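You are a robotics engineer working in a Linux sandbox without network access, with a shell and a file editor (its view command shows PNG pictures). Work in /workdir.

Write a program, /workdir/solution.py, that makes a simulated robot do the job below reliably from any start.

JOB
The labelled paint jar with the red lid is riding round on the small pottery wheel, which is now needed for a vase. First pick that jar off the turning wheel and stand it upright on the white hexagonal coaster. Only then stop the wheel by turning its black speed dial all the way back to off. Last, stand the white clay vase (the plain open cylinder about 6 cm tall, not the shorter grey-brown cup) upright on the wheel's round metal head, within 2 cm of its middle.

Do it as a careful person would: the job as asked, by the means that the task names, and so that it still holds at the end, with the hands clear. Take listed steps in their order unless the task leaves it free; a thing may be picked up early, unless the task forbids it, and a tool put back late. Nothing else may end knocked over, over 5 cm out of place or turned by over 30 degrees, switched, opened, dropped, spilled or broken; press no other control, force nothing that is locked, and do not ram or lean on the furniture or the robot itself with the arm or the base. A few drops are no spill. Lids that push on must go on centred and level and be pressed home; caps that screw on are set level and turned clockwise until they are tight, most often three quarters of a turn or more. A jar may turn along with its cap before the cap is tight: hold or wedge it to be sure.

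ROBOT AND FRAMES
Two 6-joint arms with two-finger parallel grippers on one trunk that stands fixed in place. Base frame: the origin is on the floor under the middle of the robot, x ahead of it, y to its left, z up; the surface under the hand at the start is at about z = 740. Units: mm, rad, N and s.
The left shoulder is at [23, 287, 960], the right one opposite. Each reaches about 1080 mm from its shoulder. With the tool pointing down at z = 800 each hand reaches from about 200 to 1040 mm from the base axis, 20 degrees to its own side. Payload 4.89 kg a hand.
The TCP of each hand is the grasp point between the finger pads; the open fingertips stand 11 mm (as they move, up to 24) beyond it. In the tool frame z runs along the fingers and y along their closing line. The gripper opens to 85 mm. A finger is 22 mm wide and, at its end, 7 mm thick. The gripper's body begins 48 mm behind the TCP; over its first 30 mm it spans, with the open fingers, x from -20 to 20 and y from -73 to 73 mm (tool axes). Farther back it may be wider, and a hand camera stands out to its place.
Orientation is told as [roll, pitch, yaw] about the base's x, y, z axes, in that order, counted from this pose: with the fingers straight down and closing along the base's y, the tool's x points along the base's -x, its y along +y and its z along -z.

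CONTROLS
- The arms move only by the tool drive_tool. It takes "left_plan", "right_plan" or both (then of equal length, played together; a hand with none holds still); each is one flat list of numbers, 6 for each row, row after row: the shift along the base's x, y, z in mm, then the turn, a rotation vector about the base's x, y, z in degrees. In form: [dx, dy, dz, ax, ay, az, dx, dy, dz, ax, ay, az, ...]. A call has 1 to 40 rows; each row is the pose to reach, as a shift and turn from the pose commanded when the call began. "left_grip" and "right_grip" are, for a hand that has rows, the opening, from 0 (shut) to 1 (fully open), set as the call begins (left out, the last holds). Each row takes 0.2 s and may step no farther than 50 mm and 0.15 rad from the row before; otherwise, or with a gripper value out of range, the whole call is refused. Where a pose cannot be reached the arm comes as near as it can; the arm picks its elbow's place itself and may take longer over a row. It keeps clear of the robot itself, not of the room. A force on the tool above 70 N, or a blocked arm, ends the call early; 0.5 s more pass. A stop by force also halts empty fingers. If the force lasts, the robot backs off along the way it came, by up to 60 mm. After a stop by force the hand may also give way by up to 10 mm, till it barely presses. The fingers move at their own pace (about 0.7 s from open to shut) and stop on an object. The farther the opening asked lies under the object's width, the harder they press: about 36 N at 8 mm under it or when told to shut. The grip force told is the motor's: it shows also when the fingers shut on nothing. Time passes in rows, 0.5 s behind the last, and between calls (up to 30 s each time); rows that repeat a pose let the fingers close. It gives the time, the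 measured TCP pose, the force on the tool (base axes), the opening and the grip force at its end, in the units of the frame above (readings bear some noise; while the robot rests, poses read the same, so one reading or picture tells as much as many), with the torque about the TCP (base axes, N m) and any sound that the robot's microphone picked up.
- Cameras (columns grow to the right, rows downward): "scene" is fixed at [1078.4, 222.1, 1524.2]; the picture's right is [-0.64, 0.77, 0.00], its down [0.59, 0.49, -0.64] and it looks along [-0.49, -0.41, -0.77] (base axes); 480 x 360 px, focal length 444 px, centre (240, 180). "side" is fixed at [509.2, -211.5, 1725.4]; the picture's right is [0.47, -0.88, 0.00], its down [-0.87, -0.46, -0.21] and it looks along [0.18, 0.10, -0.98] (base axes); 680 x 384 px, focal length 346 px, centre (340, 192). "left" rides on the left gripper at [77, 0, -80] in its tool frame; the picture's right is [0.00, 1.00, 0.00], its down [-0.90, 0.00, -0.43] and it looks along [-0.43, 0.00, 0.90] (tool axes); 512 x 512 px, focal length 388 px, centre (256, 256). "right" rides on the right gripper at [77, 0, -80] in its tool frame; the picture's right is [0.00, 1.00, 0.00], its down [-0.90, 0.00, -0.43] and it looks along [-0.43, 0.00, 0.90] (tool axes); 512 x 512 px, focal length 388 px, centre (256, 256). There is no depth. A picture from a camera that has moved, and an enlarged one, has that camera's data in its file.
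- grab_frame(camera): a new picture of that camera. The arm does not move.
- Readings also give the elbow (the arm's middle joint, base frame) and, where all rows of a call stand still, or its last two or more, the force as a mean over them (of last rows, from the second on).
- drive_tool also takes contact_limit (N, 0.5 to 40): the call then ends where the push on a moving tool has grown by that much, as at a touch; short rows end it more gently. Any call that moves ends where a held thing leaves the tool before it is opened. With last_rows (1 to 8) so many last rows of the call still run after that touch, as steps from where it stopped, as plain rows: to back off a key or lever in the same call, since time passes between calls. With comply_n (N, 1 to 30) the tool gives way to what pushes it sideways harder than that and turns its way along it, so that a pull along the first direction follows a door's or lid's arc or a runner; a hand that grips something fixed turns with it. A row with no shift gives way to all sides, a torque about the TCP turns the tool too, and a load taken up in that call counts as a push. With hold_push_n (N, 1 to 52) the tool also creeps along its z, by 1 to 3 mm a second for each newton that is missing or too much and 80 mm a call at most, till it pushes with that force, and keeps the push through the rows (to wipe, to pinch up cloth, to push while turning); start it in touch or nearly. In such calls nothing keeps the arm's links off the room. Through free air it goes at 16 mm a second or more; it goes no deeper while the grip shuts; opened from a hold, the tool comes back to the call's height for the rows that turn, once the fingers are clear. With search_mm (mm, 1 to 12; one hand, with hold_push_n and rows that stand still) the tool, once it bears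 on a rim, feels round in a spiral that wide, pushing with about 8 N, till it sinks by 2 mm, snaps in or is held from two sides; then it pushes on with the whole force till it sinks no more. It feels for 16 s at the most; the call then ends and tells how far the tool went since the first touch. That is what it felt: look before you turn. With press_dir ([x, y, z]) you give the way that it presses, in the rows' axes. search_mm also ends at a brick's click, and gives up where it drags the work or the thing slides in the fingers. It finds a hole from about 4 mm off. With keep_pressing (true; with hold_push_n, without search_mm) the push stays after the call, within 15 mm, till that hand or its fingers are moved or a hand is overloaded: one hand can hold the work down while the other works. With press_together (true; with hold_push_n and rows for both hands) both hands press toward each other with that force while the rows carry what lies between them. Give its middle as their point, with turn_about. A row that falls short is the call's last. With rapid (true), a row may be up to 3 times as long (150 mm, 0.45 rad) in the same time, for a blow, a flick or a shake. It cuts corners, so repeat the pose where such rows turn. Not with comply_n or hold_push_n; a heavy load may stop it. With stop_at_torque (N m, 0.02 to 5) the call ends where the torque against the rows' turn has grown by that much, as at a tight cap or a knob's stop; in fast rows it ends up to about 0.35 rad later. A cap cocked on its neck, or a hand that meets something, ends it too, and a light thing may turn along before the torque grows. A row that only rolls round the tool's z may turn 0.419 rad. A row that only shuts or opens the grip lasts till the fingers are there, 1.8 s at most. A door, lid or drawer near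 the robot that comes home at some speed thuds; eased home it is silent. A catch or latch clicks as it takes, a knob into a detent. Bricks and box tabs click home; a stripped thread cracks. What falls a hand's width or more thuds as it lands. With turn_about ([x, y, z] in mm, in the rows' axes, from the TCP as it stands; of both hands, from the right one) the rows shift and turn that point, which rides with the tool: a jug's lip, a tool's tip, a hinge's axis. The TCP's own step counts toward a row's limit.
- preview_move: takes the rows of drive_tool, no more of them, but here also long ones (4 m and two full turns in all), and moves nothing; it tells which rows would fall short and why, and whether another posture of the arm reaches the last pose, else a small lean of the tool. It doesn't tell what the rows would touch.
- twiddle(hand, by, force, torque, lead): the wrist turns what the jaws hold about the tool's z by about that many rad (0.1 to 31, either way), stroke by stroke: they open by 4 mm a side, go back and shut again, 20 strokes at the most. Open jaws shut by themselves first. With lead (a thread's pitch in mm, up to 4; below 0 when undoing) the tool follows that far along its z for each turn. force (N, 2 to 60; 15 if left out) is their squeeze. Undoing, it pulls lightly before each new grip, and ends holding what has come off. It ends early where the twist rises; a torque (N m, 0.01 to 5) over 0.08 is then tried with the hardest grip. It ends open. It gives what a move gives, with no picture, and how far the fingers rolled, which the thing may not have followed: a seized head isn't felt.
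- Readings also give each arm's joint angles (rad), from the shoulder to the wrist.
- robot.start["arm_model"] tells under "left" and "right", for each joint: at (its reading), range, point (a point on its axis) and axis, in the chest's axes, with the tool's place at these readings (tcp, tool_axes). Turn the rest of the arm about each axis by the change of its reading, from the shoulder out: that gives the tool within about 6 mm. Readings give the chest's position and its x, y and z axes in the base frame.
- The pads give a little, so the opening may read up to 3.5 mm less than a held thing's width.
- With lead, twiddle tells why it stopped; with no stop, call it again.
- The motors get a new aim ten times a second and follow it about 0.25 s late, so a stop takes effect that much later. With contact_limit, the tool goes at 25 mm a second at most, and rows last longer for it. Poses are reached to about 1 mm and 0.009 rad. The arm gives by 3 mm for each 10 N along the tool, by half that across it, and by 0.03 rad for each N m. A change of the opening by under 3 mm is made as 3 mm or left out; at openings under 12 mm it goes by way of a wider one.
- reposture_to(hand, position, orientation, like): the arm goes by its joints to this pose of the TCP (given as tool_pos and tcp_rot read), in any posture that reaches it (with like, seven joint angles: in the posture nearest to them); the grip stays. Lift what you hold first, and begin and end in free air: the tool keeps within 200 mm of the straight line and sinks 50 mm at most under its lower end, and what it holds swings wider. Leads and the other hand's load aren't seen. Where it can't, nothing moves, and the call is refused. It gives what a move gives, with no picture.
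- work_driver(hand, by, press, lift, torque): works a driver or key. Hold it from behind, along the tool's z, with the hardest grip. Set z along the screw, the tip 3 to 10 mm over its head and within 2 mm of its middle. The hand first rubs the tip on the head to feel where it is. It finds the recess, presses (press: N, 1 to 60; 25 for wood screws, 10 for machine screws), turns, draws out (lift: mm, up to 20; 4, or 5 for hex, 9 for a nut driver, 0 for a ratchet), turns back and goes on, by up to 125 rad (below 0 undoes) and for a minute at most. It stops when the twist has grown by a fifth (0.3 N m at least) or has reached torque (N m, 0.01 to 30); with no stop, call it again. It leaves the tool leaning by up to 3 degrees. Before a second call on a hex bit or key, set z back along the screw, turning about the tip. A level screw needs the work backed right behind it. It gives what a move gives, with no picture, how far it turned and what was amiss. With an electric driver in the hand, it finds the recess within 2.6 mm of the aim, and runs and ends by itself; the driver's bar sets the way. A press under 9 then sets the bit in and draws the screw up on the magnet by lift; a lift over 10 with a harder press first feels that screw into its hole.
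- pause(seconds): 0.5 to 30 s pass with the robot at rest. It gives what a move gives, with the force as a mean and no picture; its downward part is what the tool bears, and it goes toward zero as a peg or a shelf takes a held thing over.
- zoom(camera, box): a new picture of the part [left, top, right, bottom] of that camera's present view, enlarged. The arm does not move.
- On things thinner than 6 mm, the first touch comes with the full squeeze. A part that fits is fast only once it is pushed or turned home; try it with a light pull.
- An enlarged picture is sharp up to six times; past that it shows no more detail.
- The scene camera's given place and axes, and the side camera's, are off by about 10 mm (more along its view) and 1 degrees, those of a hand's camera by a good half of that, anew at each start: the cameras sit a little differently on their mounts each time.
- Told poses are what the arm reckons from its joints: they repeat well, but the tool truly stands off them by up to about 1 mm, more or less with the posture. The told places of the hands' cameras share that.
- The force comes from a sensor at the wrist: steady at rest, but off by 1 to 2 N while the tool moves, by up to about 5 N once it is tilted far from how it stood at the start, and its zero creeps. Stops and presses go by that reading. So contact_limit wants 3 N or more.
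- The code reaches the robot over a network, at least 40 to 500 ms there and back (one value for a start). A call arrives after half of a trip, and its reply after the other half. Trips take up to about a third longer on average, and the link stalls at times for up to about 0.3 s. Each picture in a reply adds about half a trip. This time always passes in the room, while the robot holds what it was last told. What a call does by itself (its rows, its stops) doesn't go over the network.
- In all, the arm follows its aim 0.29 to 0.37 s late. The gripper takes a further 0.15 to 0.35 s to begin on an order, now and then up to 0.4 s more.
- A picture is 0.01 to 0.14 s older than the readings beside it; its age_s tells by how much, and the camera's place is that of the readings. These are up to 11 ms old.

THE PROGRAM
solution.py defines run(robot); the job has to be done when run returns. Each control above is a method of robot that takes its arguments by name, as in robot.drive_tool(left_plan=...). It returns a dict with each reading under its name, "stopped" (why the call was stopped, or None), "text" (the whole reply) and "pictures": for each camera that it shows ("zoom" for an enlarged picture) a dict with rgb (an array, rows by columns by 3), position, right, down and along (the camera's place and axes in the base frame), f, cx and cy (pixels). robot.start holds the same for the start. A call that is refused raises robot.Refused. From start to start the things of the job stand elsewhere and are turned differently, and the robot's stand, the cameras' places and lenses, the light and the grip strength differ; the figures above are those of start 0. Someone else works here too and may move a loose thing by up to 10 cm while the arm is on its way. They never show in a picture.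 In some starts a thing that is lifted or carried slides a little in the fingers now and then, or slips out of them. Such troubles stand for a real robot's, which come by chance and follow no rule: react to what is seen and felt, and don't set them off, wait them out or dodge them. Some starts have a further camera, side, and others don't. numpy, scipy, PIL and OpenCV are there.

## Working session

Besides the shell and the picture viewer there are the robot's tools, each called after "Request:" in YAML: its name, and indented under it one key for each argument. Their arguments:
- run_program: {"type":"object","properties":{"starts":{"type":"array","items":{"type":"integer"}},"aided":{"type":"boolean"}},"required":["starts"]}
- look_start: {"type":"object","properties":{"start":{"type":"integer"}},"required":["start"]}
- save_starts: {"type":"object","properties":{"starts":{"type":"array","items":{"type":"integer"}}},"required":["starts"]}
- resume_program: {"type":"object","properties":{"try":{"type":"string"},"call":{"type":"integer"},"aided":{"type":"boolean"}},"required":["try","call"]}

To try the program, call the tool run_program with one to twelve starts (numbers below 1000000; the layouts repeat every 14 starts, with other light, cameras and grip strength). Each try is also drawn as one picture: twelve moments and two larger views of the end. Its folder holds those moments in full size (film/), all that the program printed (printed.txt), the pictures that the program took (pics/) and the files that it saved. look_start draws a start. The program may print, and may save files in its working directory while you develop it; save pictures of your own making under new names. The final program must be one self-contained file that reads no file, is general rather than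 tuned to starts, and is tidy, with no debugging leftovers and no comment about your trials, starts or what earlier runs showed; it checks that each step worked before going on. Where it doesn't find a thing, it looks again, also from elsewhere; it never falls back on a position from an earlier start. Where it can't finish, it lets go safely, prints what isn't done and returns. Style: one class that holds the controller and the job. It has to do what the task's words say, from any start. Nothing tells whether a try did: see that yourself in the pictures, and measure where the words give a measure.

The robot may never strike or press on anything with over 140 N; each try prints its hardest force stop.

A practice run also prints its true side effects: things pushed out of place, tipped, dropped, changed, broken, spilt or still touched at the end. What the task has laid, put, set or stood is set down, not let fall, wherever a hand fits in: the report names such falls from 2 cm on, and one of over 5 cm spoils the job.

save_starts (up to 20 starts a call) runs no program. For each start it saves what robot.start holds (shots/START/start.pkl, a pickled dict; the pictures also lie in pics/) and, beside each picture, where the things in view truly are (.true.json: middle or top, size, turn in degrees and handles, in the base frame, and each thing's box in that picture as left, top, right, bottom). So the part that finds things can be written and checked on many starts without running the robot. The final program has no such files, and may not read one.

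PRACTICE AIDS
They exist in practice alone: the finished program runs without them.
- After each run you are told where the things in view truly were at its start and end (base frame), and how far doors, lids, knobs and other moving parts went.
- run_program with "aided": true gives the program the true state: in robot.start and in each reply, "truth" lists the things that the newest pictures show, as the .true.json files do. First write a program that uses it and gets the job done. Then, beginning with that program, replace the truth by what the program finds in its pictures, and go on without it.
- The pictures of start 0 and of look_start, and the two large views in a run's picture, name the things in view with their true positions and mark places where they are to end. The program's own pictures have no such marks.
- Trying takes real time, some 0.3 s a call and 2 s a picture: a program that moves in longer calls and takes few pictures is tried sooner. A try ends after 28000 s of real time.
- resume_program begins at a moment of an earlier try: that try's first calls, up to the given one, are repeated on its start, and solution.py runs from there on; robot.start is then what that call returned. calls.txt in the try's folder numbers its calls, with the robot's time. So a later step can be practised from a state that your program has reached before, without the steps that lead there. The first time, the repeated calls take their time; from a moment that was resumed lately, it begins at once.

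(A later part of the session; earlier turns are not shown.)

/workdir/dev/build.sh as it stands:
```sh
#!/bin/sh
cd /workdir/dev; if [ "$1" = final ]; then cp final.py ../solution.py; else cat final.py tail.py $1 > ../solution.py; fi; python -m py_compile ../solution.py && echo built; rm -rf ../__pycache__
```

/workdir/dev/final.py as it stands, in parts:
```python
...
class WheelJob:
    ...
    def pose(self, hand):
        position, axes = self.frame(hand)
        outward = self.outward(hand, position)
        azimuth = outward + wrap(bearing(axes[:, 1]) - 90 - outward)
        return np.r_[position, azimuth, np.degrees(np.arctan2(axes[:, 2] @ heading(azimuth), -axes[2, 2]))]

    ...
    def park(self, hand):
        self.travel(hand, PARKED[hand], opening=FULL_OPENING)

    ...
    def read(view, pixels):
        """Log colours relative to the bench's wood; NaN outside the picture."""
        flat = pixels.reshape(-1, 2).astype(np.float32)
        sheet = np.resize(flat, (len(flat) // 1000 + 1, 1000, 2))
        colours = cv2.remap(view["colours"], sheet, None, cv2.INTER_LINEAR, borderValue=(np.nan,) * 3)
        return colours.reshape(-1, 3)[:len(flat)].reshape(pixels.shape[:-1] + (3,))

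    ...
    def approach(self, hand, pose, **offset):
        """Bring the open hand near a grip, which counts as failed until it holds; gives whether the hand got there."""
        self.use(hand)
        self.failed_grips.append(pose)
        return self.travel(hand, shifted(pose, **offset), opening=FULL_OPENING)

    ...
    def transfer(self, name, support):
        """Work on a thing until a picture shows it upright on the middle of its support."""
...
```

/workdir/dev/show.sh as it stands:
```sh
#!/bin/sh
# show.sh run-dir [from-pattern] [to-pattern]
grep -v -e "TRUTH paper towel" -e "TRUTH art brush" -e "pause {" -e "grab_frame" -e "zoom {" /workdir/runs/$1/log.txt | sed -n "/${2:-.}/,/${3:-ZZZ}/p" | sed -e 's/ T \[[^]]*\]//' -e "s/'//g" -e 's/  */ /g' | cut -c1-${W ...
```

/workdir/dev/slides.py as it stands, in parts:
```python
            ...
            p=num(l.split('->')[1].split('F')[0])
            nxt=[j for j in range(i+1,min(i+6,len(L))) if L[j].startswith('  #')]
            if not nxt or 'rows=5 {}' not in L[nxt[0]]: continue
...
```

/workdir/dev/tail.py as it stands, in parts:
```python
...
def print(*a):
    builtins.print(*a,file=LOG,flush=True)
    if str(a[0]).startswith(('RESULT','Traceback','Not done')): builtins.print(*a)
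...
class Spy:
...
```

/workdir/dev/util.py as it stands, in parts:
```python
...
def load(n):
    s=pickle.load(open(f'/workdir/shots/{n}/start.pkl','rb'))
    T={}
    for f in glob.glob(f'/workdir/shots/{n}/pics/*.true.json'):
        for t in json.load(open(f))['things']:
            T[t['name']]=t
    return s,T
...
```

Request:
run_program:
  starts: [72,76,88,29,41,60]
  aided: true

```text
start 72: the program ran to its end; ended at 1581 s after 504 calls; force stops 0; side effects: none; picture: runs/049_start72/film.png
truly, at the start (base frame, mm): red paint jar middle [696.0, 595.0, 872.0], turned 105.0 degrees; hexagonal clay coaster middle [324.0, 312.0, 743.0], turned -161.0 degrees; wheel speed dial middle [595.0, 580.0, 794.0], turned to 60.0 degrees (shut 0.0, open 120.0); dry clay vase middle [489.0, 608.0, 771.0], turned -36.0 degrees; top of the wheel head top [700.0, 580.0, 842.0], turned 115.0 degrees; lump of soft clay middle [570.0, 34.0, 766.0]; clay roller middle [655.0, 30.0, 765.0], turned -90.0 degrees; canvas board middle [595.0, 30.0, 746.0], turned -90.0 degrees; round clay coaster middle [550.0, 175.0, 743.0], turned -90.0 degrees; damp clay tile middle [553.0, 425.0, 752.0], turned -90.0 degrees; red paint jar lid middle [696.0, 595.0, 899.0], turned 105.0 degrees; damp clay cup middle [640.0, 435.0, 774.0], turned -90.0 degrees; wooden modelling spatula middle [765.0, 33.0, 742.0], turned 0.0 degrees; water bowl middle [775.0, 135.0, 768.0], turned -90.0 degrees; care card middle [765.0, -60.0, 740.0], its own corners [[699.0, -94.0, 740.0], [826.0, -103.0, 740.0], [831.0, -27.0, 740.0], [704.0, -18.0, 740.0]], 100% lying open; wheel head middle [700.0, 580.0, 838.0], turned to 2725.1 degrees (shut 0.0, open 180.0)
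truly, at the end (base frame, mm): red paint jar middle [701.0, 583.0, 872.0], turned -173.0 degrees; hexagonal clay coaster middle [324.0, 312.0, 743.0], turned -161.0 degrees; wheel speed dial middle [595.0, 581.0, 794.0], turned to 60.0 degrees (shut 0.0, open 120.0); dry clay vase middle [489.0, 608.0, 771.0], turned -36.0 degrees; top of the wheel head top [700.0, 580.0, 842.0], turned -134.0 degrees; red paint jar lid middle [701.0, 583.0, 899.0], turned -173.0 degrees; wheel head middle [700.0, 580.0, 838.0], turned to 418636.7 degrees (shut 0.0, open 180.0); mini pottery wheel middle [670.0, 580.0, 787.0], turned -90.0 degrees; water sprayer trigger middle [819.0, 415.0, 920.0], turned to -0.0 degrees (shut 0.0, open 20.0); damp clay cup middle [640.0, 435.0, 774.0], turned -90.0 degrees; damp clay tile middle [553.0, 425.0, 752.0], turned -90.0 degrees; water sprayer middle [850.0, 415.0, 852.0], turned 0.0 degrees; mini pottery wheel plug middle [943.0, 540.0, 852.0], turned -90.0 degrees; damp clay bowl middle [642.0, 350.0, 762.0], turned -90.0 degrees; kitchen scale tare button middle [534.0, 735.0, 759.0], slid to -0.0 (shut 0.0, open 2.0); mini pottery wheel cord middle [874.0, 563.0, 757.0]
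truly, parts that move: wheel speed dial turns from 0 (shut) to 120 (open) degrees: 60 at the start, -0 to 61.2 on the way, 60 at the end; wheel head turns from 0 (shut) to 180 (open) degrees: 2725.1 at the start, 2725.1 to 418637 on the way, 418637 at the end; water sprayer trigger turns from 0 (shut) to 20 (open) degrees: -0 at the start, -0 to -0 on the way, -0 at the end; kitchen scale tare button slides from 0 (shut) to 2 (open) mm: -0 at the start, -0 to -0 on the way, -0 at the end
RESULT trials 11

start 76: the program ran to its end; ended at 1590 s after 484 calls; force stops 0; side effects: red paint is still touched; picture: runs/049_start76/film.png
truly, at the start (base frame, mm): red paint jar middle [690.0, 642.0, 872.0], turned 130.0 degrees; hexagonal clay coaster middle [377.0, 395.0, 743.0], turned -98.0 degrees; wheel speed dial middle [595.0, 630.0, 794.0], turned to 60.0 degrees (shut 0.0, open 120.0); dry clay vase middle [499.0, 606.0, 771.0], turned -168.0 degrees; top of the wheel head top [700.0, 630.0, 842.0], turned 140.0 degrees; lump of soft clay middle [570.0, 85.0, 766.0]; red paint jar lid middle [690.0, 642.0, 899.0], turned 130.0 degrees; damp clay tile middle [553.0, 475.0, 752.0], turned -90.0 degrees; canvas board middle [595.0, 80.0, 746.0], turned -90.0 degrees; round clay coaster middle [550.0, 225.0, 743.0], turned -90.0 degrees; damp clay cup middle [640.0, 485.0, 774.0], turned -90.0 degrees; clay roller middle [655.0, 80.0, 765.0], turned -90.0 degrees; wheel head middle [700.0, 630.0, 838.0], turned to 2750.3 degrees (shut 0.0, open 180.0); ware board middle [595.0, 405.0, 744.0], turned -90.0 degrees; damp clay bowl middle [642.0, 400.0, 762.0], turned -90.0 degrees; mini pottery wheel middle [670.0, 630.0, 787.0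], turned -90.0 degrees
truly, at the end (base frame, mm): red paint jar middle [700.0, 628.0, 902.0], turned 31.0 degrees; hexagonal clay coaster middle [377.0, 395.0, 743.0], turned -98.0 degrees; wheel speed dial middle [594.0, 629.0, 794.0], turned to 60.0 degrees (shut 0.0, open 120.0); dry clay vase middle [499.0, 606.0, 771.0], turned -168.0 degrees; top of the wheel head top [699.0, 630.0, 842.0], turned -87.0 degrees; red paint jar lid middle [700.0, 628.0, 929.0], turned 31.0 degrees; wheel head middle [699.0, 630.0, 838.0], turned to 409682.7 degrees (shut 0.0, open 180.0); mini pottery wheel middle [670.0, 629.0, 787.0], turned -89.0 degrees; water sprayer trigger middle [819.0, 465.0, 920.0], turned to -0.0 degrees (shut 0.0, open 20.0); damp clay cup middle [640.0, 485.0, 774.0], turned -90.0 degrees; mini pottery wheel cord middle [874.0, 614.0, 757.0]; water sprayer middle [850.0, 465.0, 852.0], turned 0.0 degrees; mini pottery wheel plug middle [943.0, 590.0, 852.0], turned -90.0 degrees; grinding disc middle [812.0, 803.0, 746.0], turned -90.0 degrees; damp clay tile middle [553.0, 475.0, 752.0], turned -90.0 degrees; kitchen scale tare button middle [534.0, 785.0, 759.0], slid to -0.0 (shut 0.0, open 2.0)
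truly, parts that move: wheel speed dial turns from 0 (shut) to 120 (open) degrees: 60 at the start, -0 to 62.5 on the way, 60 at the end; wheel head turns from 0 (shut) to 180 (open) degrees: 2750.3 at the start, 2750.3 to 409683 on the way, 409683 at the end; kitchen scale tare button slides from 0 (shut) to 2 (open) mm: -0 at the start, -0 to -0 on the way, -0 at the end; water sprayer trigger turns from 0 (shut) to 20 (open) degrees: -0 at the start, -0 to -0 on the way, -0 at the end
RESULT trials 11

start 88: the program ran to its end; ended at 1786 s after 487 calls; force stops 0; side effects: red paint is still touched; picture: runs/049_start88/film.png
truly, at the start (base frame, mm): red paint jar middle [989.0, -94.0, 872.0], turned -33.0 degrees; hexagonal clay coaster middle [761.0, 221.0, 743.0], turned -162.0 degrees; wheel speed dial middle [902.0, -11.0, 794.0], turned to 60.0 degrees (shut 0.0, open 120.0); dry clay vase middle [703.0, 82.0, 771.0], turned -149.0 degrees; top of the wheel head top [976.0, -85.0, 842.0], turned -23.0 degrees; lump of soft clay middle [498.0, -379.0, 766.0]; round clay coaster middle [583.0, -266.0, 743.0], turned -135.0 degrees; canvas board middle [513.0, -400.0, 746.0], turned -135.0 degrees; clay roller middle [555.0, -442.0, 765.0], turned -135.0 degrees; unpainted clay star middle [723.0, -264.0, 752.0], turned -135.0 degrees; ware board middle [742.0, -170.0, 744.0], turned -135.0 degrees; damp clay bowl middle [772.0, -206.0, 762.0], turned -135.0 degrees; water bowl middle [714.0, -453.0, 768.0], turned -135.0 degrees; damp clay tile middle [762.0, -90.0, 752.0], turned -135.0 degrees
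truly, at the end (base frame, mm): red paint jar middle [974.0, -84.0, 902.0], turned -112.0 degrees; hexagonal clay coaster middle [761.0, 221.0, 743.0], turned -162.0 degrees; wheel speed dial middle [901.0, -11.0, 794.0], turned to 60.0 degrees (shut 0.0, open 120.0); dry clay vase middle [703.0, 82.0, 771.0], turned -149.0 degrees; top of the wheel head top [976.0, -85.0, 842.0], turned -119.0 degrees; red paint jar lid middle [974.0, -84.0, 929.0], turned -112.0 degrees; wheel head middle [976.0, -85.0, 838.0], turned to 454336.2 degrees (shut 0.0, open 180.0); mini pottery wheel middle [955.0, -64.0, 787.0], turned -135.0 degrees; water sprayer trigger middle [944.0, -286.0, 920.0], turned to -0.0 degrees (shut 0.0, open 20.0); damp clay cup middle [831.0, -145.0, 774.0], turned -135.0 degrees; mini pottery wheel cord middle [1087.0, -220.0, 757.0]; mini pottery wheel plug middle [1119.0, -285.0, 852.0], turned -135.0 degrees; water sprayer middle [965.0, -308.0, 852.0], turned -45.0 degrees; grinding disc middle [1177.0, -42.0, 746.0], turned -135.0 degrees; damp clay tile middle [762.0, -90.0, 752.0], turned -135.0 degrees; kitchen scale tare button middle [968.0, 142.0, 759.0], slid to -0.0 (shut 0.0, open 2.0)
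truly, parts that move: wheel speed dial turns from 0 (shut) to 120 (open) degrees: 60 at the start, -0 to 61.8 on the way, 60 at the end; wheel head turns from 0 (shut) to 180 (open) degrees: 5842.7 at the start, 5842.7 to 454336 on the way, 454336 at the end; water sprayer trigger turns from 0 (shut) to 20 (open) degrees: -0 at the start, -0 to -0 on the way, -0 at the end; kitchen scale tare button slides from 0 (shut) to 2 (open) mm: -0 at the start, -0 to -0 on the way, -0 at the end
RESULT trials 11

start 29: the program ran to its end; ended at 1915 s after 526 calls; force stops 0; side effects: red paint is still touched; picture: runs/049_start29/film.png
truly, at the start (base frame, mm): red paint jar middle [1027.0, -50.0, 872.0], turned -1.0 degrees; hexagonal clay coaster middle [503.0, -34.0, 743.0], turned 120.0 degrees; wheel speed dial middle [937.0, 25.0, 794.0], turned to 60.0 degrees (shut 0.0, open 120.0); dry clay vase middle [970.0, 308.0, 771.0], turned 97.0 degrees; top of the wheel head top [1011.0, -49.0, 842.0], turned 9.0 degrees; lump of soft clay middle [533.0, -343.0, 766.0]; round clay coaster middle [619.0, -230.0, 743.0], turned -135.0 degrees; canvas board middle [548.0, -364.0, 746.0], turned -135.0 degrees; clay roller middle [590.0, -407.0, 765.0], turned -135.0 degrees; unpainted clay star middle [758.0, -229.0, 752.0], turned -135.0 degrees; ware board middle [778.0, -134.0, 744.0], turned -135.0 degrees; damp clay bowl middle [808.0, -171.0, 762.0], turned -135.0 degrees; water bowl middle [750.0, -417.0, 768.0], turned -135.0 degrees
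truly, at the end (base frame, mm): red paint jar middle [1012.0, -50.0, 902.0], turned 71.0 degrees; hexagonal clay coaster middle [503.0, -34.0, 743.0], turned 120.0 degrees; wheel speed dial middle [936.0, 25.0, 794.0], turned to 60.0 degrees (shut 0.0, open 120.0); dry clay vase middle [970.0, 308.0, 771.0], turned 97.0 degrees; top of the wheel head top [1011.0, -49.0, 842.0], turned -79.0 degrees; red paint jar lid middle [1012.0, -50.0, 929.0], turned 71.0 degrees; wheel head middle [1011.0, -49.0, 838.0], turned to 479935.7 degrees (shut 0.0, open 180.0); mini pottery wheel middle [990.0, -29.0, 787.0], turned -135.0 degrees; water sprayer trigger middle [979.0, -251.0, 920.0], turned to -0.0 degrees (shut 0.0, open 20.0); damp clay cup middle [866.0, -109.0, 774.0], turned -135.0 degrees; mini pottery wheel cord middle [1122.0, -184.0, 757.0]; water sprayer middle [1001.0, -272.0, 852.0], turned -45.0 degrees; mini pottery wheel plug middle [1155.0, -250.0, 852.0], turned -135.0 degrees; grinding disc middle [1213.0, -6.0, 746.0], turned -135.0 degrees; damp clay tile middle [798.0, -55.0, 752.0], turned -135.0 degrees; kitchen scale tare button middle [1003.0, 177.0, 759.0], slid to -0.0 (shut 0.0, open 2.0)
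truly, parts that move: wheel speed dial turns from 0 (shut) to 120 (open) degrees: 60 at the start, -0 to 62 on the way, 60 at the end; wheel head turns from 0 (shut) to 180 (open) degrees: 5828.3 at the start, 5828.3 to 479936 on the way, 479936 at the end; water sprayer trigger turns from 0 (shut) to 20 (open) degrees: -0 at the start, -0 to -0 on the way, -0 at the end; kitchen scale tare button slides from 0 (shut) to 2 (open) mm: -0 at the start, -0 to -0 on the way, -0 at the end
RESULT trials 11

start 41: the program ran to its end; ended at 1963 s after 546 calls; force stops 0; side effects: red paint is still touched; picture: runs/049_start41/film.png
truly, at the start (base frame, mm): red paint jar middle [1055.0, -71.0, 872.0], turned 60.0 degrees; hexagonal clay coaster middle [796.0, 164.0, 743.0], turned -31.0 degrees; wheel speed dial middle [972.0, -10.0, 794.0], turned to 60.0 degrees (shut 0.0, open 120.0); dry clay vase middle [970.0, 272.0, 771.0], turned 11.0 degrees; top of the wheel head top [1047.0, -85.0, 842.0], turned 70.0 degrees; lump of soft clay middle [569.0, -378.0, 766.0]; round clay coaster middle [654.0, -265.0, 743.0], turned -135.0 degrees; clay roller middle [626.0, -442.0, 765.0], turned -135.0 degrees; canvas board middle [583.0, -399.0, 746.0], turned -135.0 degrees; unpainted clay star middle [794.0, -264.0, 752.0], turned -135.0 degrees; water bowl middle [785.0, -452.0, 768.0], turned -135.0 degrees; damp clay bowl middle [843.0, -206.0, 762.0], turned -135.0 degrees; ware board middle [813.0, -170.0, 744.0], turned -135.0 degrees; water sprayer trigger middle [1014.0, -286.0, 920.0], turned to -0.0 degrees (shut 0.0, open 20.0); water jug middle [926.0, -368.0, 812.0], turned 115.0 degrees; wooden modelling spatula middle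 [706.0, -517.0, 742.0], turned -45.0 degrees
truly, at the end (base frame, mm): red paint jar middle [1047.0, -81.0, 901.0], turned 125.0 degrees; hexagonal clay coaster middle [796.0, 164.0, 743.0], turned -31.0 degrees; wheel speed dial middle [972.0, -10.0, 794.0], turned to 60.0 degrees (shut 0.0, open 120.0); dry clay vase middle [970.0, 272.0, 771.0], turned 11.0 degrees; top of the wheel head top [1046.0, -84.0, 842.0], turned 32.0 degrees; red paint jar lid middle [1047.0, -81.0, 928.0], turned 125.0 degrees; wheel head middle [1046.0, -84.0, 838.0], turned to 491566.9 degrees (shut 0.0, open 180.0); mini pottery wheel middle [1025.0, -63.0, 787.0], turned -135.0 degrees; water sprayer trigger middle [1014.0, -286.0, 920.0], turned to -0.0 degrees (shut 0.0, open 20.0); damp clay cup middle [902.0, -144.0, 774.0], turned -135.0 degrees; mini pottery wheel cord middle [1158.0, -219.0, 757.0]; mini pottery wheel plug middle [1190.0, -285.0, 852.0], turned -135.0 degrees; water sprayer middle [1036.0, -307.0, 852.0], turned -45.0 degrees; grinding disc middle [1248.0, -41.0, 746.0], turned -135.0 degrees; kitchen scale tare button middle [1039.0, 142.0, 759.0], slid to -0.0 (shut 0.0, open 2.0); damp clay tile middle [833.0, -90.0, 752.0], turned -135.0 degrees
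truly, parts that move: wheel speed dial turns from 0 (shut) to 120 (open) degrees: 60 at the start, -0 to 61.8 on the way, 60 at the end; water sprayer trigger turns from 0 (shut) to 20 (open) degrees: -0 at the start, -0 to -0 on the way, -0 at the end; wheel head turns from 0 (shut) to 180 (open) degrees: 5828.3 at the start, 5828.3 to 491567 on the way, 491567 at the end; kitchen scale tare button slides from 0 (shut) to 2 (open) mm: -0 at the start, -0 to -0 on the way, -0 at the end
RESULT trials 11

start 60: the program ran to its end; ended at 1726 s after 511 calls; force stops 0; side effects: red paint is still touched; picture: runs/049_start60/film.png
truly, at the start (base frame, mm): red paint jar middle [991.0, -87.0, 872.0], turned -8.0 degrees; hexagonal clay coaster middle [761.0, 221.0, 743.0], turned -162.0 degrees; wheel speed dial middle [902.0, -10.0, 794.0], turned to 60.0 degrees (shut 0.0, open 120.0); dry clay vase middle [703.0, 82.0, 771.0], turned -149.0 degrees; top of the wheel head top [976.0, -85.0, 842.0], turned 2.0 degrees; round clay coaster middle [583.0, -265.0, 743.0], turned -135.0 degrees; lump of soft clay middle [498.0, -378.0, 766.0]; unpainted clay star middle [723.0, -264.0, 752.0], turned -135.0 degrees; clay roller middle [555.0, -442.0, 765.0], turned -135.0 degrees; damp clay bowl middle [772.0, -206.0, 762.0], turned -135.0 degrees; canvas board middle [513.0, -399.0, 746.0], turned -135.0 degrees; ware board middle [742.0, -170.0, 744.0], turned -135.0 degrees; water sprayer trigger middle [944.0, -286.0, 920.0], turned to -0.0 degrees (shut 0.0, open 20.0); water bowl middle [714.0, -452.0, 768.0], turned -135.0 degrees; water jug middle [856.0, -368.0, 812.0], turned 115.0 degrees; damp clay cup middle [831.0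, -144.0, 774.0], turned -135.0 degrees
truly, at the end (base frame, mm): red paint jar middle [975.0, -84.0, 901.0], turned 152.0 degrees; hexagonal clay coaster middle [761.0, 221.0, 743.0], turned -162.0 degrees; wheel speed dial middle [902.0, -10.0, 794.0], turned to 60.0 degrees (shut 0.0, open 120.0); dry clay vase middle [703.0, 82.0, 771.0], turned -149.0 degrees; top of the wheel head top [976.0, -84.0, 842.0], turned 25.0 degrees; red paint jar lid middle [975.0, -84.0, 928.0], turned 152.0 degrees; wheel head middle [976.0, -84.0, 838.0], turned to 444399.9 degrees (shut 0.0, open 180.0); mini pottery wheel middle [955.0, -64.0, 787.0], turned -135.0 degrees; water sprayer trigger middle [944.0, -286.0, 920.0], turned to -0.0 degrees (shut 0.0, open 20.0); damp clay cup middle [831.0, -144.0, 774.0], turned -135.0 degrees; mini pottery wheel cord middle [1087.0, -219.0, 757.0]; water sprayer middle [965.0, -307.0, 852.0], turned -45.0 degrees; grinding disc middle [1177.0, -41.0, 746.0], turned -135.0 degrees; damp clay tile middle [762.0, -90.0, 752.0], turned -135.0 degrees; kitchen scale tare button middle [968.0, 142.0, 759.0], slid to -0.0 (shut 0.0, open 2.0); kitchen scale middle [1068.0, 120.0, 749.0], turned -135.0 degrees
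truly, parts that move: wheel speed dial turns from 0 (shut) to 120 (open) degrees: 60 at the start, -0 to 62 on the way, 60 at the end; water sprayer trigger turns from 0 (shut) to 20 (open) degrees: -0 at the start, -0 to -0 on the way, -0 at the end; wheel head turns from 0 (shut) to 180 (open) degrees: 5623.1 at the start, 5623.1 to 444400 on the way, 444400 at the end; kitchen scale tare button slides from 0 (shut) to 2 (open) mm: -0 at the start, -0 to -0 on the way, -0 at the end
RESULT trials 11
```

```bash
cd /workdir; grep -h "^TRIAL" runs/049_*/log.txt | awk '{print}' | sed "s/[{}',]//g" | awk '{print $3,$5,$9,$11,$13}' | column -c 200; echo; python dev/slides.py | grep "^049"; grep -h "seat \[" runs/049_*/log.txt | sed 's/.*err \[ *//; s/\]//' | awk '{a+=$1; b+=$1*$1; n++; if ($1>m) m=$1; if ($1<l) l=$1} END {print n, a/n, sqrt(b/n), l, m}'; grep -c "stopped" runs/049_*/log.txt; grep -h "contact_limit': 10" runs/04[89]_*/log.txt | grep stopped | head; grep -h "contact_limit': 8" runs/04[89]_*/log.txt | grep stopped | cut -c1-200 | head
```

```text
136 0.855147 1.60521 -2.2 5.1
runs/049_start29/log.txt:11
runs/049_start41/log.txt:11
runs/049_start60/log.txt:11
runs/049_start72/log.txt:11
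runs/049_start76/log.txt:13
runs/049_start88/log.txt:13bash: column: command not found
```

```bash
cd /workdir; grep -h "^TRIAL" runs/049_*/log.txt | sed "s/[{}',]//g" | awk '{printf "(%s %s x=%s %s) ", $3,$5,$9,$13}'; echo; sed -i "s/range(i+1,min(i+6,len(L))) if L\[j\].startswith('  #')\]/range(i+1,min(i+16,len(L))) if L[j].startswith('  #') and 'rows=' in L[j] and 'contact_limit' not in L[j]]/" dev/slides.py; python dev/slides.py | grep "^049\|Counter"; grep -h "stopped" runs/049_*/log.txt | sed 's/.*rows=[0-9]* //; s/->.*stopped in row [0-9]*//' | cut -c1-120 | sed 's/[0-9.]* N//g' | sort | uniq -c
```

```text
(16.0 1.0 x=-1.3 True) (17.1 3.0 x=-1.1 True) (33.0 2.2 x=0.7 True) (16.3 0.0 x=-0.1 True) (17.1 12.1 x=-3.8 True) (24.0 2.0 x=-1.0 True) (23.8 1.0 x=-1.0 False) (23.8 2.0 x=0.9 True) (23.3 5.1 x=-0.4 True) (16.0 1.0 x=1.1 True) (31.4 2.2 x=1.5 True) (16.1 4.1 x=-0.5 True) (17.2 3.2 x=-3.6 False) (16.4 3.0 x=-1.5 True) (15.6 1.4 x=1.6 True) (16.3 1.0 x=-1.6 False) (16.4 2.8 x=0.9 True) (16.1 1.4 x=0.8 True) (16.6 1.4 x=-0.9 True) (15.3 1.4 x=-0.4 True) (15.1 3.6 x=2.1 True) (15.7 10.6 x=-5.0 True) (15.1 12.1 x=-2.7 True) (17.3 12.7 x=0.5 True) (17.0 6.4 x=-3.5 True) (17.0 2.2 x=0.8 True) (17.0 1.4 x=0.1 True) (16.6 2.8 x=-3.4 True) (15.7 3.2 x=-0.2 False) (17.1 2.0 x=1.5 True) (17.0 2.2 x=0.0 True) (16.3 2.8 x=-1.4 True) (30.4 1.4 x=-0.4 True) (15.5 12.1 x=-1.1 True) (18.0 2.0 x=-1.3 True) (17.5 2.2 x=-0.7 True) (16.4 4.0 x=1.1 True) (17.2 1.0 x=-0.6 True) (17.9 2.8 x=-1.3 True) (17.8 4.0 x=-1.1 True) (18.0 2.0 x=-2.8 True) (16.4 3.0 x=0.7 False) (16.4 2.2 x=1.9 True) (31.6 4.5 x=2.8 False) (15.6 1.4 x=1.6 True) (31.4 11.4 x=-3.1 True) (30.1 12.2 x=-4.0 False) (24.7 12.5 x=-0.1 False) (30.0 13.0 x=-6.3 True) (17.8 2.0 x=0.5 True) (17.7 1.4 x=-0.2 True) (29.8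 1.0 x=-1.4 True) (15.7 1.4 x=0.9 True) (25.0 11.0 x=-3.5 False) (17.5 3.2 x=-2.5 True) (15.8 1.4 x=-0.5 True) (17.0 1.0 x=-1.6 False) (18.1 1.0 x=0.4 False) (17.5 10.8 x=-5.1 True) (16.3 3.6 x=3.9 True) (17.0 1.0 x=-1.0 True) (16.5 11.4 x=-4.6 True) (17.2 3.6 x=3.4 True) (17.8 11.2 x=-1.7 True) (16.4 2.8 x=-1.8 True) (16.6 11.0 x=-4.3 True) 
Counter({('red', np.True_): 242, ('red', np.False_): 148, ('dry', np.False_): 80})
049_start29 #320 red True 40 53.6 50.4 nan nan False
049_start41 #79 red True 45 53.2 50.4 nan nan False
049_start41 #242 red True 43 52.1 50.7 -9.0 21.7 False
049_start60 #308 red True 40 53.2 50.4 nan nan False
049_start72 #396 red True 40 53.8 50.9 -3.3 26.4 False
049_start72 #498 red True 40 53.8 50.9 4.9 26.9 False
049_start76 #107 red True 40 53.6 50.4 -5.6 18.4 False
049_start76 #150 red True 40 53.2 50.8 nan nan False
049_start76 #436 red True 40 53.6 50.4 -6.5 19.1 False
049_start88 #70 red True 40 52.9 50.3 nan nan False
049_start88 #120 red True 40 53.3 50.7 nan nan False
     21 {'contact_limit': 4}  (left hand): the force on the tool changed by as much as was asked 
     36 {'contact_limit': 4}  (right hand): the force on the tool changed by as much as was asked 
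      3 {'stop_at_torque': 0.3}  (left hand): the torque grew by the amount asked 
     10 {'stop_at_torque': 0.3}  (left hand): the torque grew by the amount asked heard: click
```

```bash
cd /workdir; ls shots | tr '\n' ' '; grep -l "start.pkl" dev/*.py; cat dev/exp26.py | head -50
```

```text
0 1 10 1056 11 12 13 14 15 16 17 18 19 2 20 2057 21 22 23 24 25 26 27 28 29 3 30 3058 31 32 33 34 35 36 37 38 39 4 40 4059 41 42 43 44 45 46 47 48 49 5 50 51 52 53 54 55 6 7 8 9 dev/t_r.py
dev/util.py

class Drop(Dev):
    """practice only: let the thing fall in mid carry, again and again"""
    todo=None
    def carry(self,pose):
        name=self.held
        if self.todo==name and self.holds():
            self.todo=None; hand=self.hand; p=self.pose(hand); h=max(CARRY_HEIGHT,p[2])
            a=shifted(p,up=h-p[2]); b=shifted(pose,up=h-pose[2]); L=apart(a[:3],b[:3])
            d=self.rng.uniform(*self.span[name]); print('INJECT',name,round(d),'of',round(L))
            self.move(hand,[a,a+(b-a)*min(d/L,0.9)]) or self.move(hand,[a+(b-a)*min((d+60)/L,1)],opening=2*RADIUS[name]+self.rng.uniform(3,12))
            self.set_opening(hand,0)
        return super().carry(pose)
    def run(self):
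        self.rng=np.random.default_rng(int(self.robot.start['left_tool_pos'][0]*10)+SEED)
        self.span={'jar':(75,125),'vase':(20,120)}
        self.todo='jar'; self.move_jar(); print('RESULT jar',self.true('jar'),self.true('coaster'))
        for k in range(LOOPS):
            self.bring('jar',self.places['wheel']+HEIGHT['jar']*UP+np.array([8,0,0]))
            self.todo='jar'; self.transfer('jar','coaster'); print('RESULT jar',self.true('jar'),self.true('coaster'))
        self.stop_wheel(); self.todo='vase'; self.transfer('vase','wheel'); print('RESULT vase',self.true('vase'),self.true('wheel'))
        self.park(self.hand)
SEED,LOOPS=0,0
def run(robot):
    j=Drop(Spy(robot))
    try: j.run()
    except RuntimeError as e: print('Not done',e)
    except Exception: print(traceback.format_exc())
    pickle.dump(j.saved,open('views.pkl','wb'))
```

Request:
save_starts:
  starts: [88]

```text
shots/88: start.pkl, pics/000_scene.true.json, pics/000_right.true.json, pics/000_left.true.json, pics/000_side.true.json
```

```bash
cd /workdir; python - <<'E'
import pickle,base64,zlib,numpy as np
s=pickle.load(open('shots/88/start.pkl','rb'))
blob=base64.b64encode(zlib.compress(pickle.dumps(s))).decode()
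print(len(blob))
open('dev/exp36.py','w').write('''
import base64,zlib
START=pickle.loads(zlib.decompress(base64.b64decode("%s")))
def run(robot):
    spy=Spy(robot); now=robot.start; spy.start=START
    class D(Dev):
        def __init__(self,r):
            super().__init__(r); self.state=now
    j=D(spy); j.hand='right'
    j.places=dict(vase=np.array([703,82,803.]),coaster=np.array([761,221,747.]),wheel=np.array([976,-85,842.]),dial=np.array([902,-11,792.]),jar=np.array([966,-70,905.4]))
    try: j.transfer('jar','coaster'); print('RESULT ok')
    except RuntimeError as e: print('Not done',e)
    except Exception: print(traceback.format_exc())
    pickle.dump(j.saved,open('views.pkl','wb'))
'''%blob)
E
sh dev/build.sh exp36.py
```

```text
2862336
built
```

Request:
resume_program:
  try: "046_start88"
  call: 35
  aided: true

```text
start 88: the program ran to its end; ended at 435 s after 150 calls; force stops 0; side effects: red paint tipped; picture: runs/051_start88/film.png
truly, at the start (base frame, mm): red paint jar middle [989.0, -94.0, 872.0], turned -33.0 degrees; hexagonal clay coaster middle [761.0, 221.0, 743.0], turned -162.0 degrees; wheel speed dial middle [902.0, -11.0, 794.0], turned to 60.0 degrees (shut 0.0, open 120.0); dry clay vase middle [703.0, 82.0, 771.0], turned -149.0 degrees; top of the wheel head top [976.0, -85.0, 842.0], turned -23.0 degrees; lump of soft clay middle [498.0, -379.0, 766.0]; round clay coaster middle [583.0, -266.0, 743.0], turned -135.0 degrees; canvas board middle [513.0, -400.0, 746.0], turned -135.0 degrees; clay roller middle [555.0, -442.0, 765.0], turned -135.0 degrees; unpainted clay star middle [723.0, -264.0, 752.0], turned -135.0 degrees; ware board middle [742.0, -170.0, 744.0], turned -135.0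 degrees; damp clay bowl middle [772.0, -206.0, 762.0], turned -135.0 degrees; water bowl middle [714.0, -453.0, 768.0], turned -135.0 degrees; damp clay tile middle [762.0, -90.0, 752.0], turned -135.0 degrees
truly, at the end (base frame, mm): red paint jar middle [982.0, -241.0, 767.0], turned -169.0 degrees; hexagonal clay coaster middle [761.0, 221.0, 743.0], turned -162.0 degrees; wheel speed dial middle [902.0, -11.0, 794.0], turned to 60.0 degrees (shut 0.0, open 120.0); dry clay vase middle [703.0, 82.0, 771.0], turned -149.0 degrees; top of the wheel head top [976.0, -85.0, 842.0], turned 139.0 degrees; water sprayer trigger middle [943.0, -288.0, 920.0], turned to -0.0 degrees (shut 0.0, open 20.0); wheel head middle [976.0, -85.0, 838.0], turned to 159393.5 degrees (shut 0.0, open 180.0); damp clay cup middle [831.0, -145.0, 774.0], turned -135.0 degrees; mini pottery wheel middle [955.0, -64.0, 787.0], turned -135.0 degrees; water sprayer middle [965.0, -309.0, 852.0], turned -43.0 degrees; red paint jar lid middle [987.0, -267.0, 767.0], turned -169.0 degrees; damp clay bowl middle [772.0, -206.0, 762.0], turned -135.0 degrees; damp clay tile middle [762.0, -90.0, 752.0], turned -135.0 degrees; mini pottery wheel plug middle [1119.0, -285.0, 852.0], turned -135.0 degrees; ware board middle [742.0, -170.0, 744.0], turned -135.0 degrees; water jug middle [856.0, -368.0, 812.0], turned 115.0 degrees
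truly, parts that move: wheel speed dial turns from 0 (shut) to 120 (open) degrees: 60 at the start, 60 to 60 on the way, 60 at the end; wheel head turns from 0 (shut) to 180 (open) degrees: 41222.7 at the start, 41222.7 to 159394 on the way, 159394 at the end; water sprayer trigger turns from 0 (shut) to 20 (open) degrees: -0 at the start, -0 to -0 on the way, -0 at the end; kitchen scale tare button slides from 0 (shut) to 2 (open) mm: -0 at the start, -0 to -0 on the way, -0 at the end
Not done the jar was not found
```

```bash
cd /workdir; ls runs | tail -3; W=170 sh dev/show.sh 051_start88 | grep -v "search \|rows=[0-9]* {\(right\|left\)_grip: 1.0} " | sed 's/ F \[[^]]*\]//' | head -150
```

```text
049_start76
049_start88
051_start88
 mount left [10.2 -2.3 -3.9] 0.95
 mount right [-3.5 -3.1 3.9] 0.97
transfer jar coaster
find_fallen jar [966. -70. 905.4]
 body jar [6] 0.7 [ 970. -198. 771.7] -75 0.0 err [-12. 43. 4.7]
 #5 t=127.0 r rows=5 {contact_limit: 10} -> [ 880.1 -107.3 1000.3 -45.1 22. ] open 85.1 0.0 
 #9 t=135.8 r rows=4 {contact_limit: 10} -> [ 936.7 -321.5 999.9 75.3 22.1] open 85.1 0.1 
 body jar [7, 8] 0.67 [ 965.2 -217.2 790.9] -75 0.0 err [-16.8 23.8 23.9]
 body jar [7, 8] 0.71 [ 963.4 -222.6 781.9] -75 0.24253562503633297 err [-18.6 18.4 14.9]
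 body jar [7, 8] 0.21 [ 960.2 -225. 785.9] 97 -0.3222001530584465 err [-21.8 16. 18.9]
park right
find_fallen jar [1000. -185.2 803.4]
 body jar [11] 0.88 [ 972. -241.2 771.7] -75 0.0 err [-10. -0.2 4.7]
 #21 t=162.0 r rows=5 {contact_limit: 10} -> [ 898.3 -136.5 1000.1 -54.9 22.1] open 85.1 0.0 
 #25 t=171.1 r rows=5 {contact_limit: 10} -> [ 938.6 -365.5 999.8 74.8 22.1] open 85.1 0.1 
 body jar [12, 13, 11] 0.7 [ 981.6 -246. 766.9] 105 0.0 err [-0.4 -5. -0.1]
 body jar [12, 13, 11] 0.61 [ 981.6 -242.4 765.1] -78 0.0 err [-0.4 -1.4 -1.9]
 body jar [12, 13, 11] 0.61 [ 981.6 -242.4 764.3] -79 0.0 err [-0.4 -1.4 -2.7]
 body jar [12, 13, 11] 0.66 [ 982.4 -244.4 763.1] 104 0.05190683494563907 err [ 0.4 -3.4 -3.9]
find_fallen jar [ 995.4 -248.6 803.4]
 body jar [14] 0.85 [ 963.4 -240.6 771.7] -75 0.0 err [-18.6 0.4 4.7]
 #32 t=190.0 r rows=4 {contact_limit: 10} -> [ 889.7 -135.6 1000.1 -55. 21.9] open 85.1 0.1 
 #36 t=199.2 r rows=5 {contact_limit: 10} -> [ 931. -365.1 1000.2 75.3 21.9] open 85.1 0.1 
 body jar [15, 16, 14] 0.68 [ 977.8 -250.2 766.9] 90 0.0 err [-4.2 -9.2 -0.1]
 body jar [15, 16, 14] 0.74 [ 981.4 -248.4 766.9] 101 0.0 err [-0.6 -7.4 -0.1]
 body jar [15, 16, 14] 0.59 [ 983.8 -244.4 762.9] -85 0.0 err [ 1.8 -3.4 -4.1]
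park right
find_fallen jar [620. 40. 0.]
 body jar [27] 0.34 [700. 80. 771.7] -180 -1.0 err [-282. 321. 4.7]
park left
find_fallen jar [ 620. -180. 0.]
 body jar [28] 0.34 [ 772. -196. 771.7] -135 0.0 err [-210. 45. 4.7]
find_fallen jar [ 840. -400. 0.]
 body jar [30] 0.82 [ 980. -248. 771.7] 105 0.0 err [-2. -7. 4.7]
 #84 t=290.7 r rows=5 {contact_limit: 10} -> [ 946.9 -372.4 1000. 74.9 22.2] open 85.1 0.1 
 #88 t=299.7 r rows=4 {contact_limit: 10} -> [ 906.2 -142.5 999.8 -55.2 21.7] open 85.1 0.1 
 body jar [31, 32] 0.59 [ 980. -267.2 786.1] 105 0.0 err [ -2. -26.2 19.1]
find_fallen jar [ 840. -180. 0.]
 body jar [33] 0.91 [ 968. -240. 771.7] -75 0.0 err [-14. 1. 4.7]
 #95 t=314.8 r rows=4 {contact_limit: 10} -> [ 894.3 -135.4 1000.7 -55.1 22.1] open 85.1 0.0 
 #99 t=323.6 r rows=4 {contact_limit: 10} -> [ 934.5 -364. 999.2 74.9 22. ] open 85.1 0.2 
 body jar [34, 35, 33] 0.67 [ 977.6 -249.6 766.9] 90 0.0 err [-4.4 -8.6 -0.1]
 body jar [34, 35, 33] 0.76 [ 981.2 -247.8 766.9] 101 0.0 err [-0.8 -6.8 -0.1]
 body jar [34, 35, 33] 0.59 [ 982. -243.8 762.9] -80 0.0 err [ 0. -2.8 -4.1]
find_fallen jar [840. 40. 0.]
 body jar [36] 0.39 [984. -36. 873.7] 60 0.0 err [ 2. 205. 106.7]
find_fallen jar [840. 260. 0.]
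 body jar [37] 0.4 [748. 208. 778.7] -180 -1.0 err [-234. 449. 11.7]
park right
find_fallen jar [1060. 260. 0.]
 body jar [41] 0.45 [912. 56. 817.7] -15 0.0 err [-70. 297. 50.7]
find_fallen jar [1060. 40. 0.]
 body jar [42] 0.62 [1128. -36. 771.7] -180 -1.0 err [146. 205. 4.7]
 #125 t=378.5 l rows=4 {contact_limit: 10} -> [ 914.7 -35.6 1000. -0.1 33.8] open 85.1 0.1 
 body jar [43, 42] 0.4 [1128. -16.8 771.7] 105 0.0 err [146. 224.2 4.7]
find_fallen jar [1060. -180. 0.]
 body jar [44] 0.87 [ 960. -224. 771.7] -75 0.0 err [-22. 17. 4.7]
 #132 t=391.8 l rows=5 {contact_limit: 10} -> [889.5 -72.8 999.6 -65.2 28.1] open 85.1 0.0 
park left
 #137 t=406.1 r rows=4 {contact_limit: 10} -> [ 927. -347.8 1000.6 75. 22.1] open 85.1 0.0 
 body jar [45, 46, 44] 0.68 [ 974.4 -248. 766.9] 90 0.0 err [-7.6 -7. -0.1]
 body jar [45, 46, 44] 0.61 [ 979.8 -239. 763.3] -90 0.24253562503633297 err [-2.2 2. -3.7]
 body jar [45, 46, 44] 0.47 [ 978.2 -243. 767.3] 97 -0.12437816344020547 err [-3.8 -2. 0.3]
find_fallen jar [1060. -400. 0.]
 body jar [47] 0.81 [ 976. -248. 771.7] 105 0.0 err [-6. -7. 4.7]
 #144 t=424.6 r rows=4 {contact_limit: 10} -> [ 942.7 -371.7 999.7 74.8 22.2] open 85.1 0.0 
 #148 t=433.7 r rows=5 {contact_limit: 10} -> [ 902.5 -143.3 1000.5 -54.8 21.8] open 85.1 0.0 
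 body jar [48, 49] 0.62 [ 980.8 -248. 766.9] 105 0.0 err [-1.2 -7. -0.1]
 body jar [48, 49] 0.48 [ 982.6 -239. 765.1] -90 0.20138687646840592 err [ 0.6 2. -1.9]
Not done the jar was not found
```

```bash
cd /workdir; python - <<'E'
s=open('dev/exp36.py').read()
s=s.replace("try: j.transfer('jar','coaster'); print('RESULT ok')","""try:
        for az,t in ((8.2,35),(8.7,15),(8.7,25),(-30,45)):
            ok=j.approach('right',np.array([1058.4,-283.7,769,az,t]),up=70); print('RESULT',ok,j.pose('right'),j.state['stopped'],j.state['right_ft_force'])
        j.park('right')""")
open('dev/exp37.py','w').write(s)
E
sh dev/build.sh exp37.py
```

```text
built
```

Request:
resume_program:
  try: "046_start88"
  call: 35
  aided: true

```text
start 88: the program ran to its end; ended at 152 s after 9 calls; force stops 0; side effects: red paint tipped; picture: runs/052_start88/film.png
truly, at the start (base frame, mm): red paint jar middle [989.0, -94.0, 872.0], turned -33.0 degrees; hexagonal clay coaster middle [761.0, 221.0, 743.0], turned -162.0 degrees; wheel speed dial middle [902.0, -11.0, 794.0], turned to 60.0 degrees (shut 0.0, open 120.0); dry clay vase middle [703.0, 82.0, 771.0], turned -149.0 degrees; top of the wheel head top [976.0, -85.0, 842.0], turned -23.0 degrees; lump of soft clay middle [498.0, -379.0, 766.0]; round clay coaster middle [583.0, -266.0, 743.0], turned -135.0 degrees; canvas board middle [513.0, -400.0, 746.0], turned -135.0 degrees; clay roller middle [555.0, -442.0, 765.0], turned -135.0 degrees; unpainted clay star middle [723.0, -264.0, 752.0], turned -135.0 degrees; ware board middle [742.0, -170.0, 744.0], turned -135.0 degrees; damp clay bowl middle [772.0, -206.0, 762.0], turned -135.0 degrees; water bowl middle [714.0, -453.0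, 768.0], turned -135.0 degrees; damp clay tile middle [762.0, -90.0, 752.0], turned -135.0 degrees
truly, at the end (base frame, mm): red paint jar middle [982.0, -241.0, 767.0], turned -169.0 degrees; hexagonal clay coaster middle [761.0, 221.0, 743.0], turned -162.0 degrees; wheel speed dial middle [902.0, -11.0, 794.0], turned to 60.0 degrees (shut 0.0, open 120.0); dry clay vase middle [703.0, 82.0, 771.0], turned -149.0 degrees; top of the wheel head top [976.0, -85.0, 842.0], turned 167.0 degrees; lump of soft clay middle [498.0, -379.0, 766.0]; clay roller middle [555.0, -442.0, 765.0], turned -135.0 degrees; canvas board middle [513.0, -400.0, 746.0], turned -135.0 degrees; pink sponge middle [484.0, -647.0, 756.0]; care card middle [569.0, -583.0, 740.0], its own corners [[499.0, -560.0, 740.0], [582.0, -656.0, 740.0], [640.0, -606.0, 740.0], [556.0, -511.0, 740.0]], 100% lying open; emery cloth middle [383.0, -665.0, 743.0], its own corners [[366.0, -612.0, 755.0], [284.0, -631.0, 744.0], [456.0, -757.0, 745.0], [465.0, -700.0, 740.0]], 100% lying open; sanding sponge middle [258.0, -651.0, 753.0]; wooden modelling spatula middle [635.0, -518.0, 742.0], turned -45.0 degrees; rubber stamp middle [566.0, -714.0, 777.0], turned -125.0 degrees; art brush middle [775.0, -624.0, 866.0], turned -117.0 degrees; round clay coaster middle [583.0, -266.0, 743.0], turned -135.0 degrees
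truly, parts that move: wheel speed dial turns from 0 (shut) to 120 (open) degrees: 60 at the start, 60 to 60 on the way, 60 at the end; wheel head turns from 0 (shut) to 180 (open) degrees: 41222.7 at the start, 41222.7 to 55051.1 on the way, 55051.1 at the end; water sprayer trigger turns from 0 (shut) to 20 (open) degrees: -0 at the start, -0 to -0 on the way, -0 at the end; kitchen scale tare button slides from 0 (shut) to 2 (open) mm: -0 at the start, -0 to -0 on the way, -0 at the end
RESULT False [1057.9 -284.3  944.8    8.2   34.3] stopped in row 17 (right hand): the force on the tool changed by as much as was asked; the commanded pose now lies on the row's line, as far along as the tool got [2.0, 1.4, -0.3]
RESULT False [1013.3 -284.2  927.9    8.7   15.2] stopped in row 21 (right hand): the force on the tool changed by as much as was asked; the commanded pose now lies on the row's line, as far along as the tool got [1.2, 0.8, -0.6]
RESULT False [1045.3 -283.6  924.3    8.6   24.2] stopped in row 21 (right hand): the force on the tool changed by as much as was asked; the commanded pose now lies on the row's line, as far along as the tool got [1.7, 1.7, 1.7]
RESULT False [1058.8 -284.1  942.9  -29.9   45. ] stopped in row 17 (right hand): the force on the tool changed by as much as was asked; the commanded pose now lies on the row's line, as far along as the tool got [1.4, 1.6, 0.4]
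```

```bash
cd /workdir; cat dev/exp28.py; sh dev/build.sh exp26.py
```

```text
def run(robot):
    j=WheelJob(robot); rng=np.random.default_rng(int(robot.start['left_tool_pos'][0]*10)); bad=0; n=0
    for k in range(300):
        pt=np.array([rng.uniform(0,1100),rng.uniform(-650,850),770.])
        cost,hand,pose=cheapest(j.viewpoint(h,pt,1090,azimuth=rng.choice([None,rng.uniform(-180,180)]),least_slant=rng.choice([12,40])) for h in HANDS)
        if np.isinf(cost) or np.hypot(*pose[:2])>850: continue
        j.use(hand); a=j.pose(hand); n+=1
        if not j.travel(hand,pose) or abs(j.pose(hand)[3]-pose[3])>3:
            bad+=1; builtins.print('FAIL',hand,a,'->',pose,'at',j.pose(hand),'slack',round(j.slack(hand,j.pose(hand))),j.state['stopped'],j.state[hand+'_joint angles'],[l[l.find('(row'):] for l in j.state['text'].split('\n') if 'row' in l])
            j.park(hand)
            if np.linalg.norm(j.pose(hand)[:3]-PARKED[hand][:3])>10: builtins.print('STUCK',j.pose(hand)); break
    print('RESULT',n,bad)
built
```

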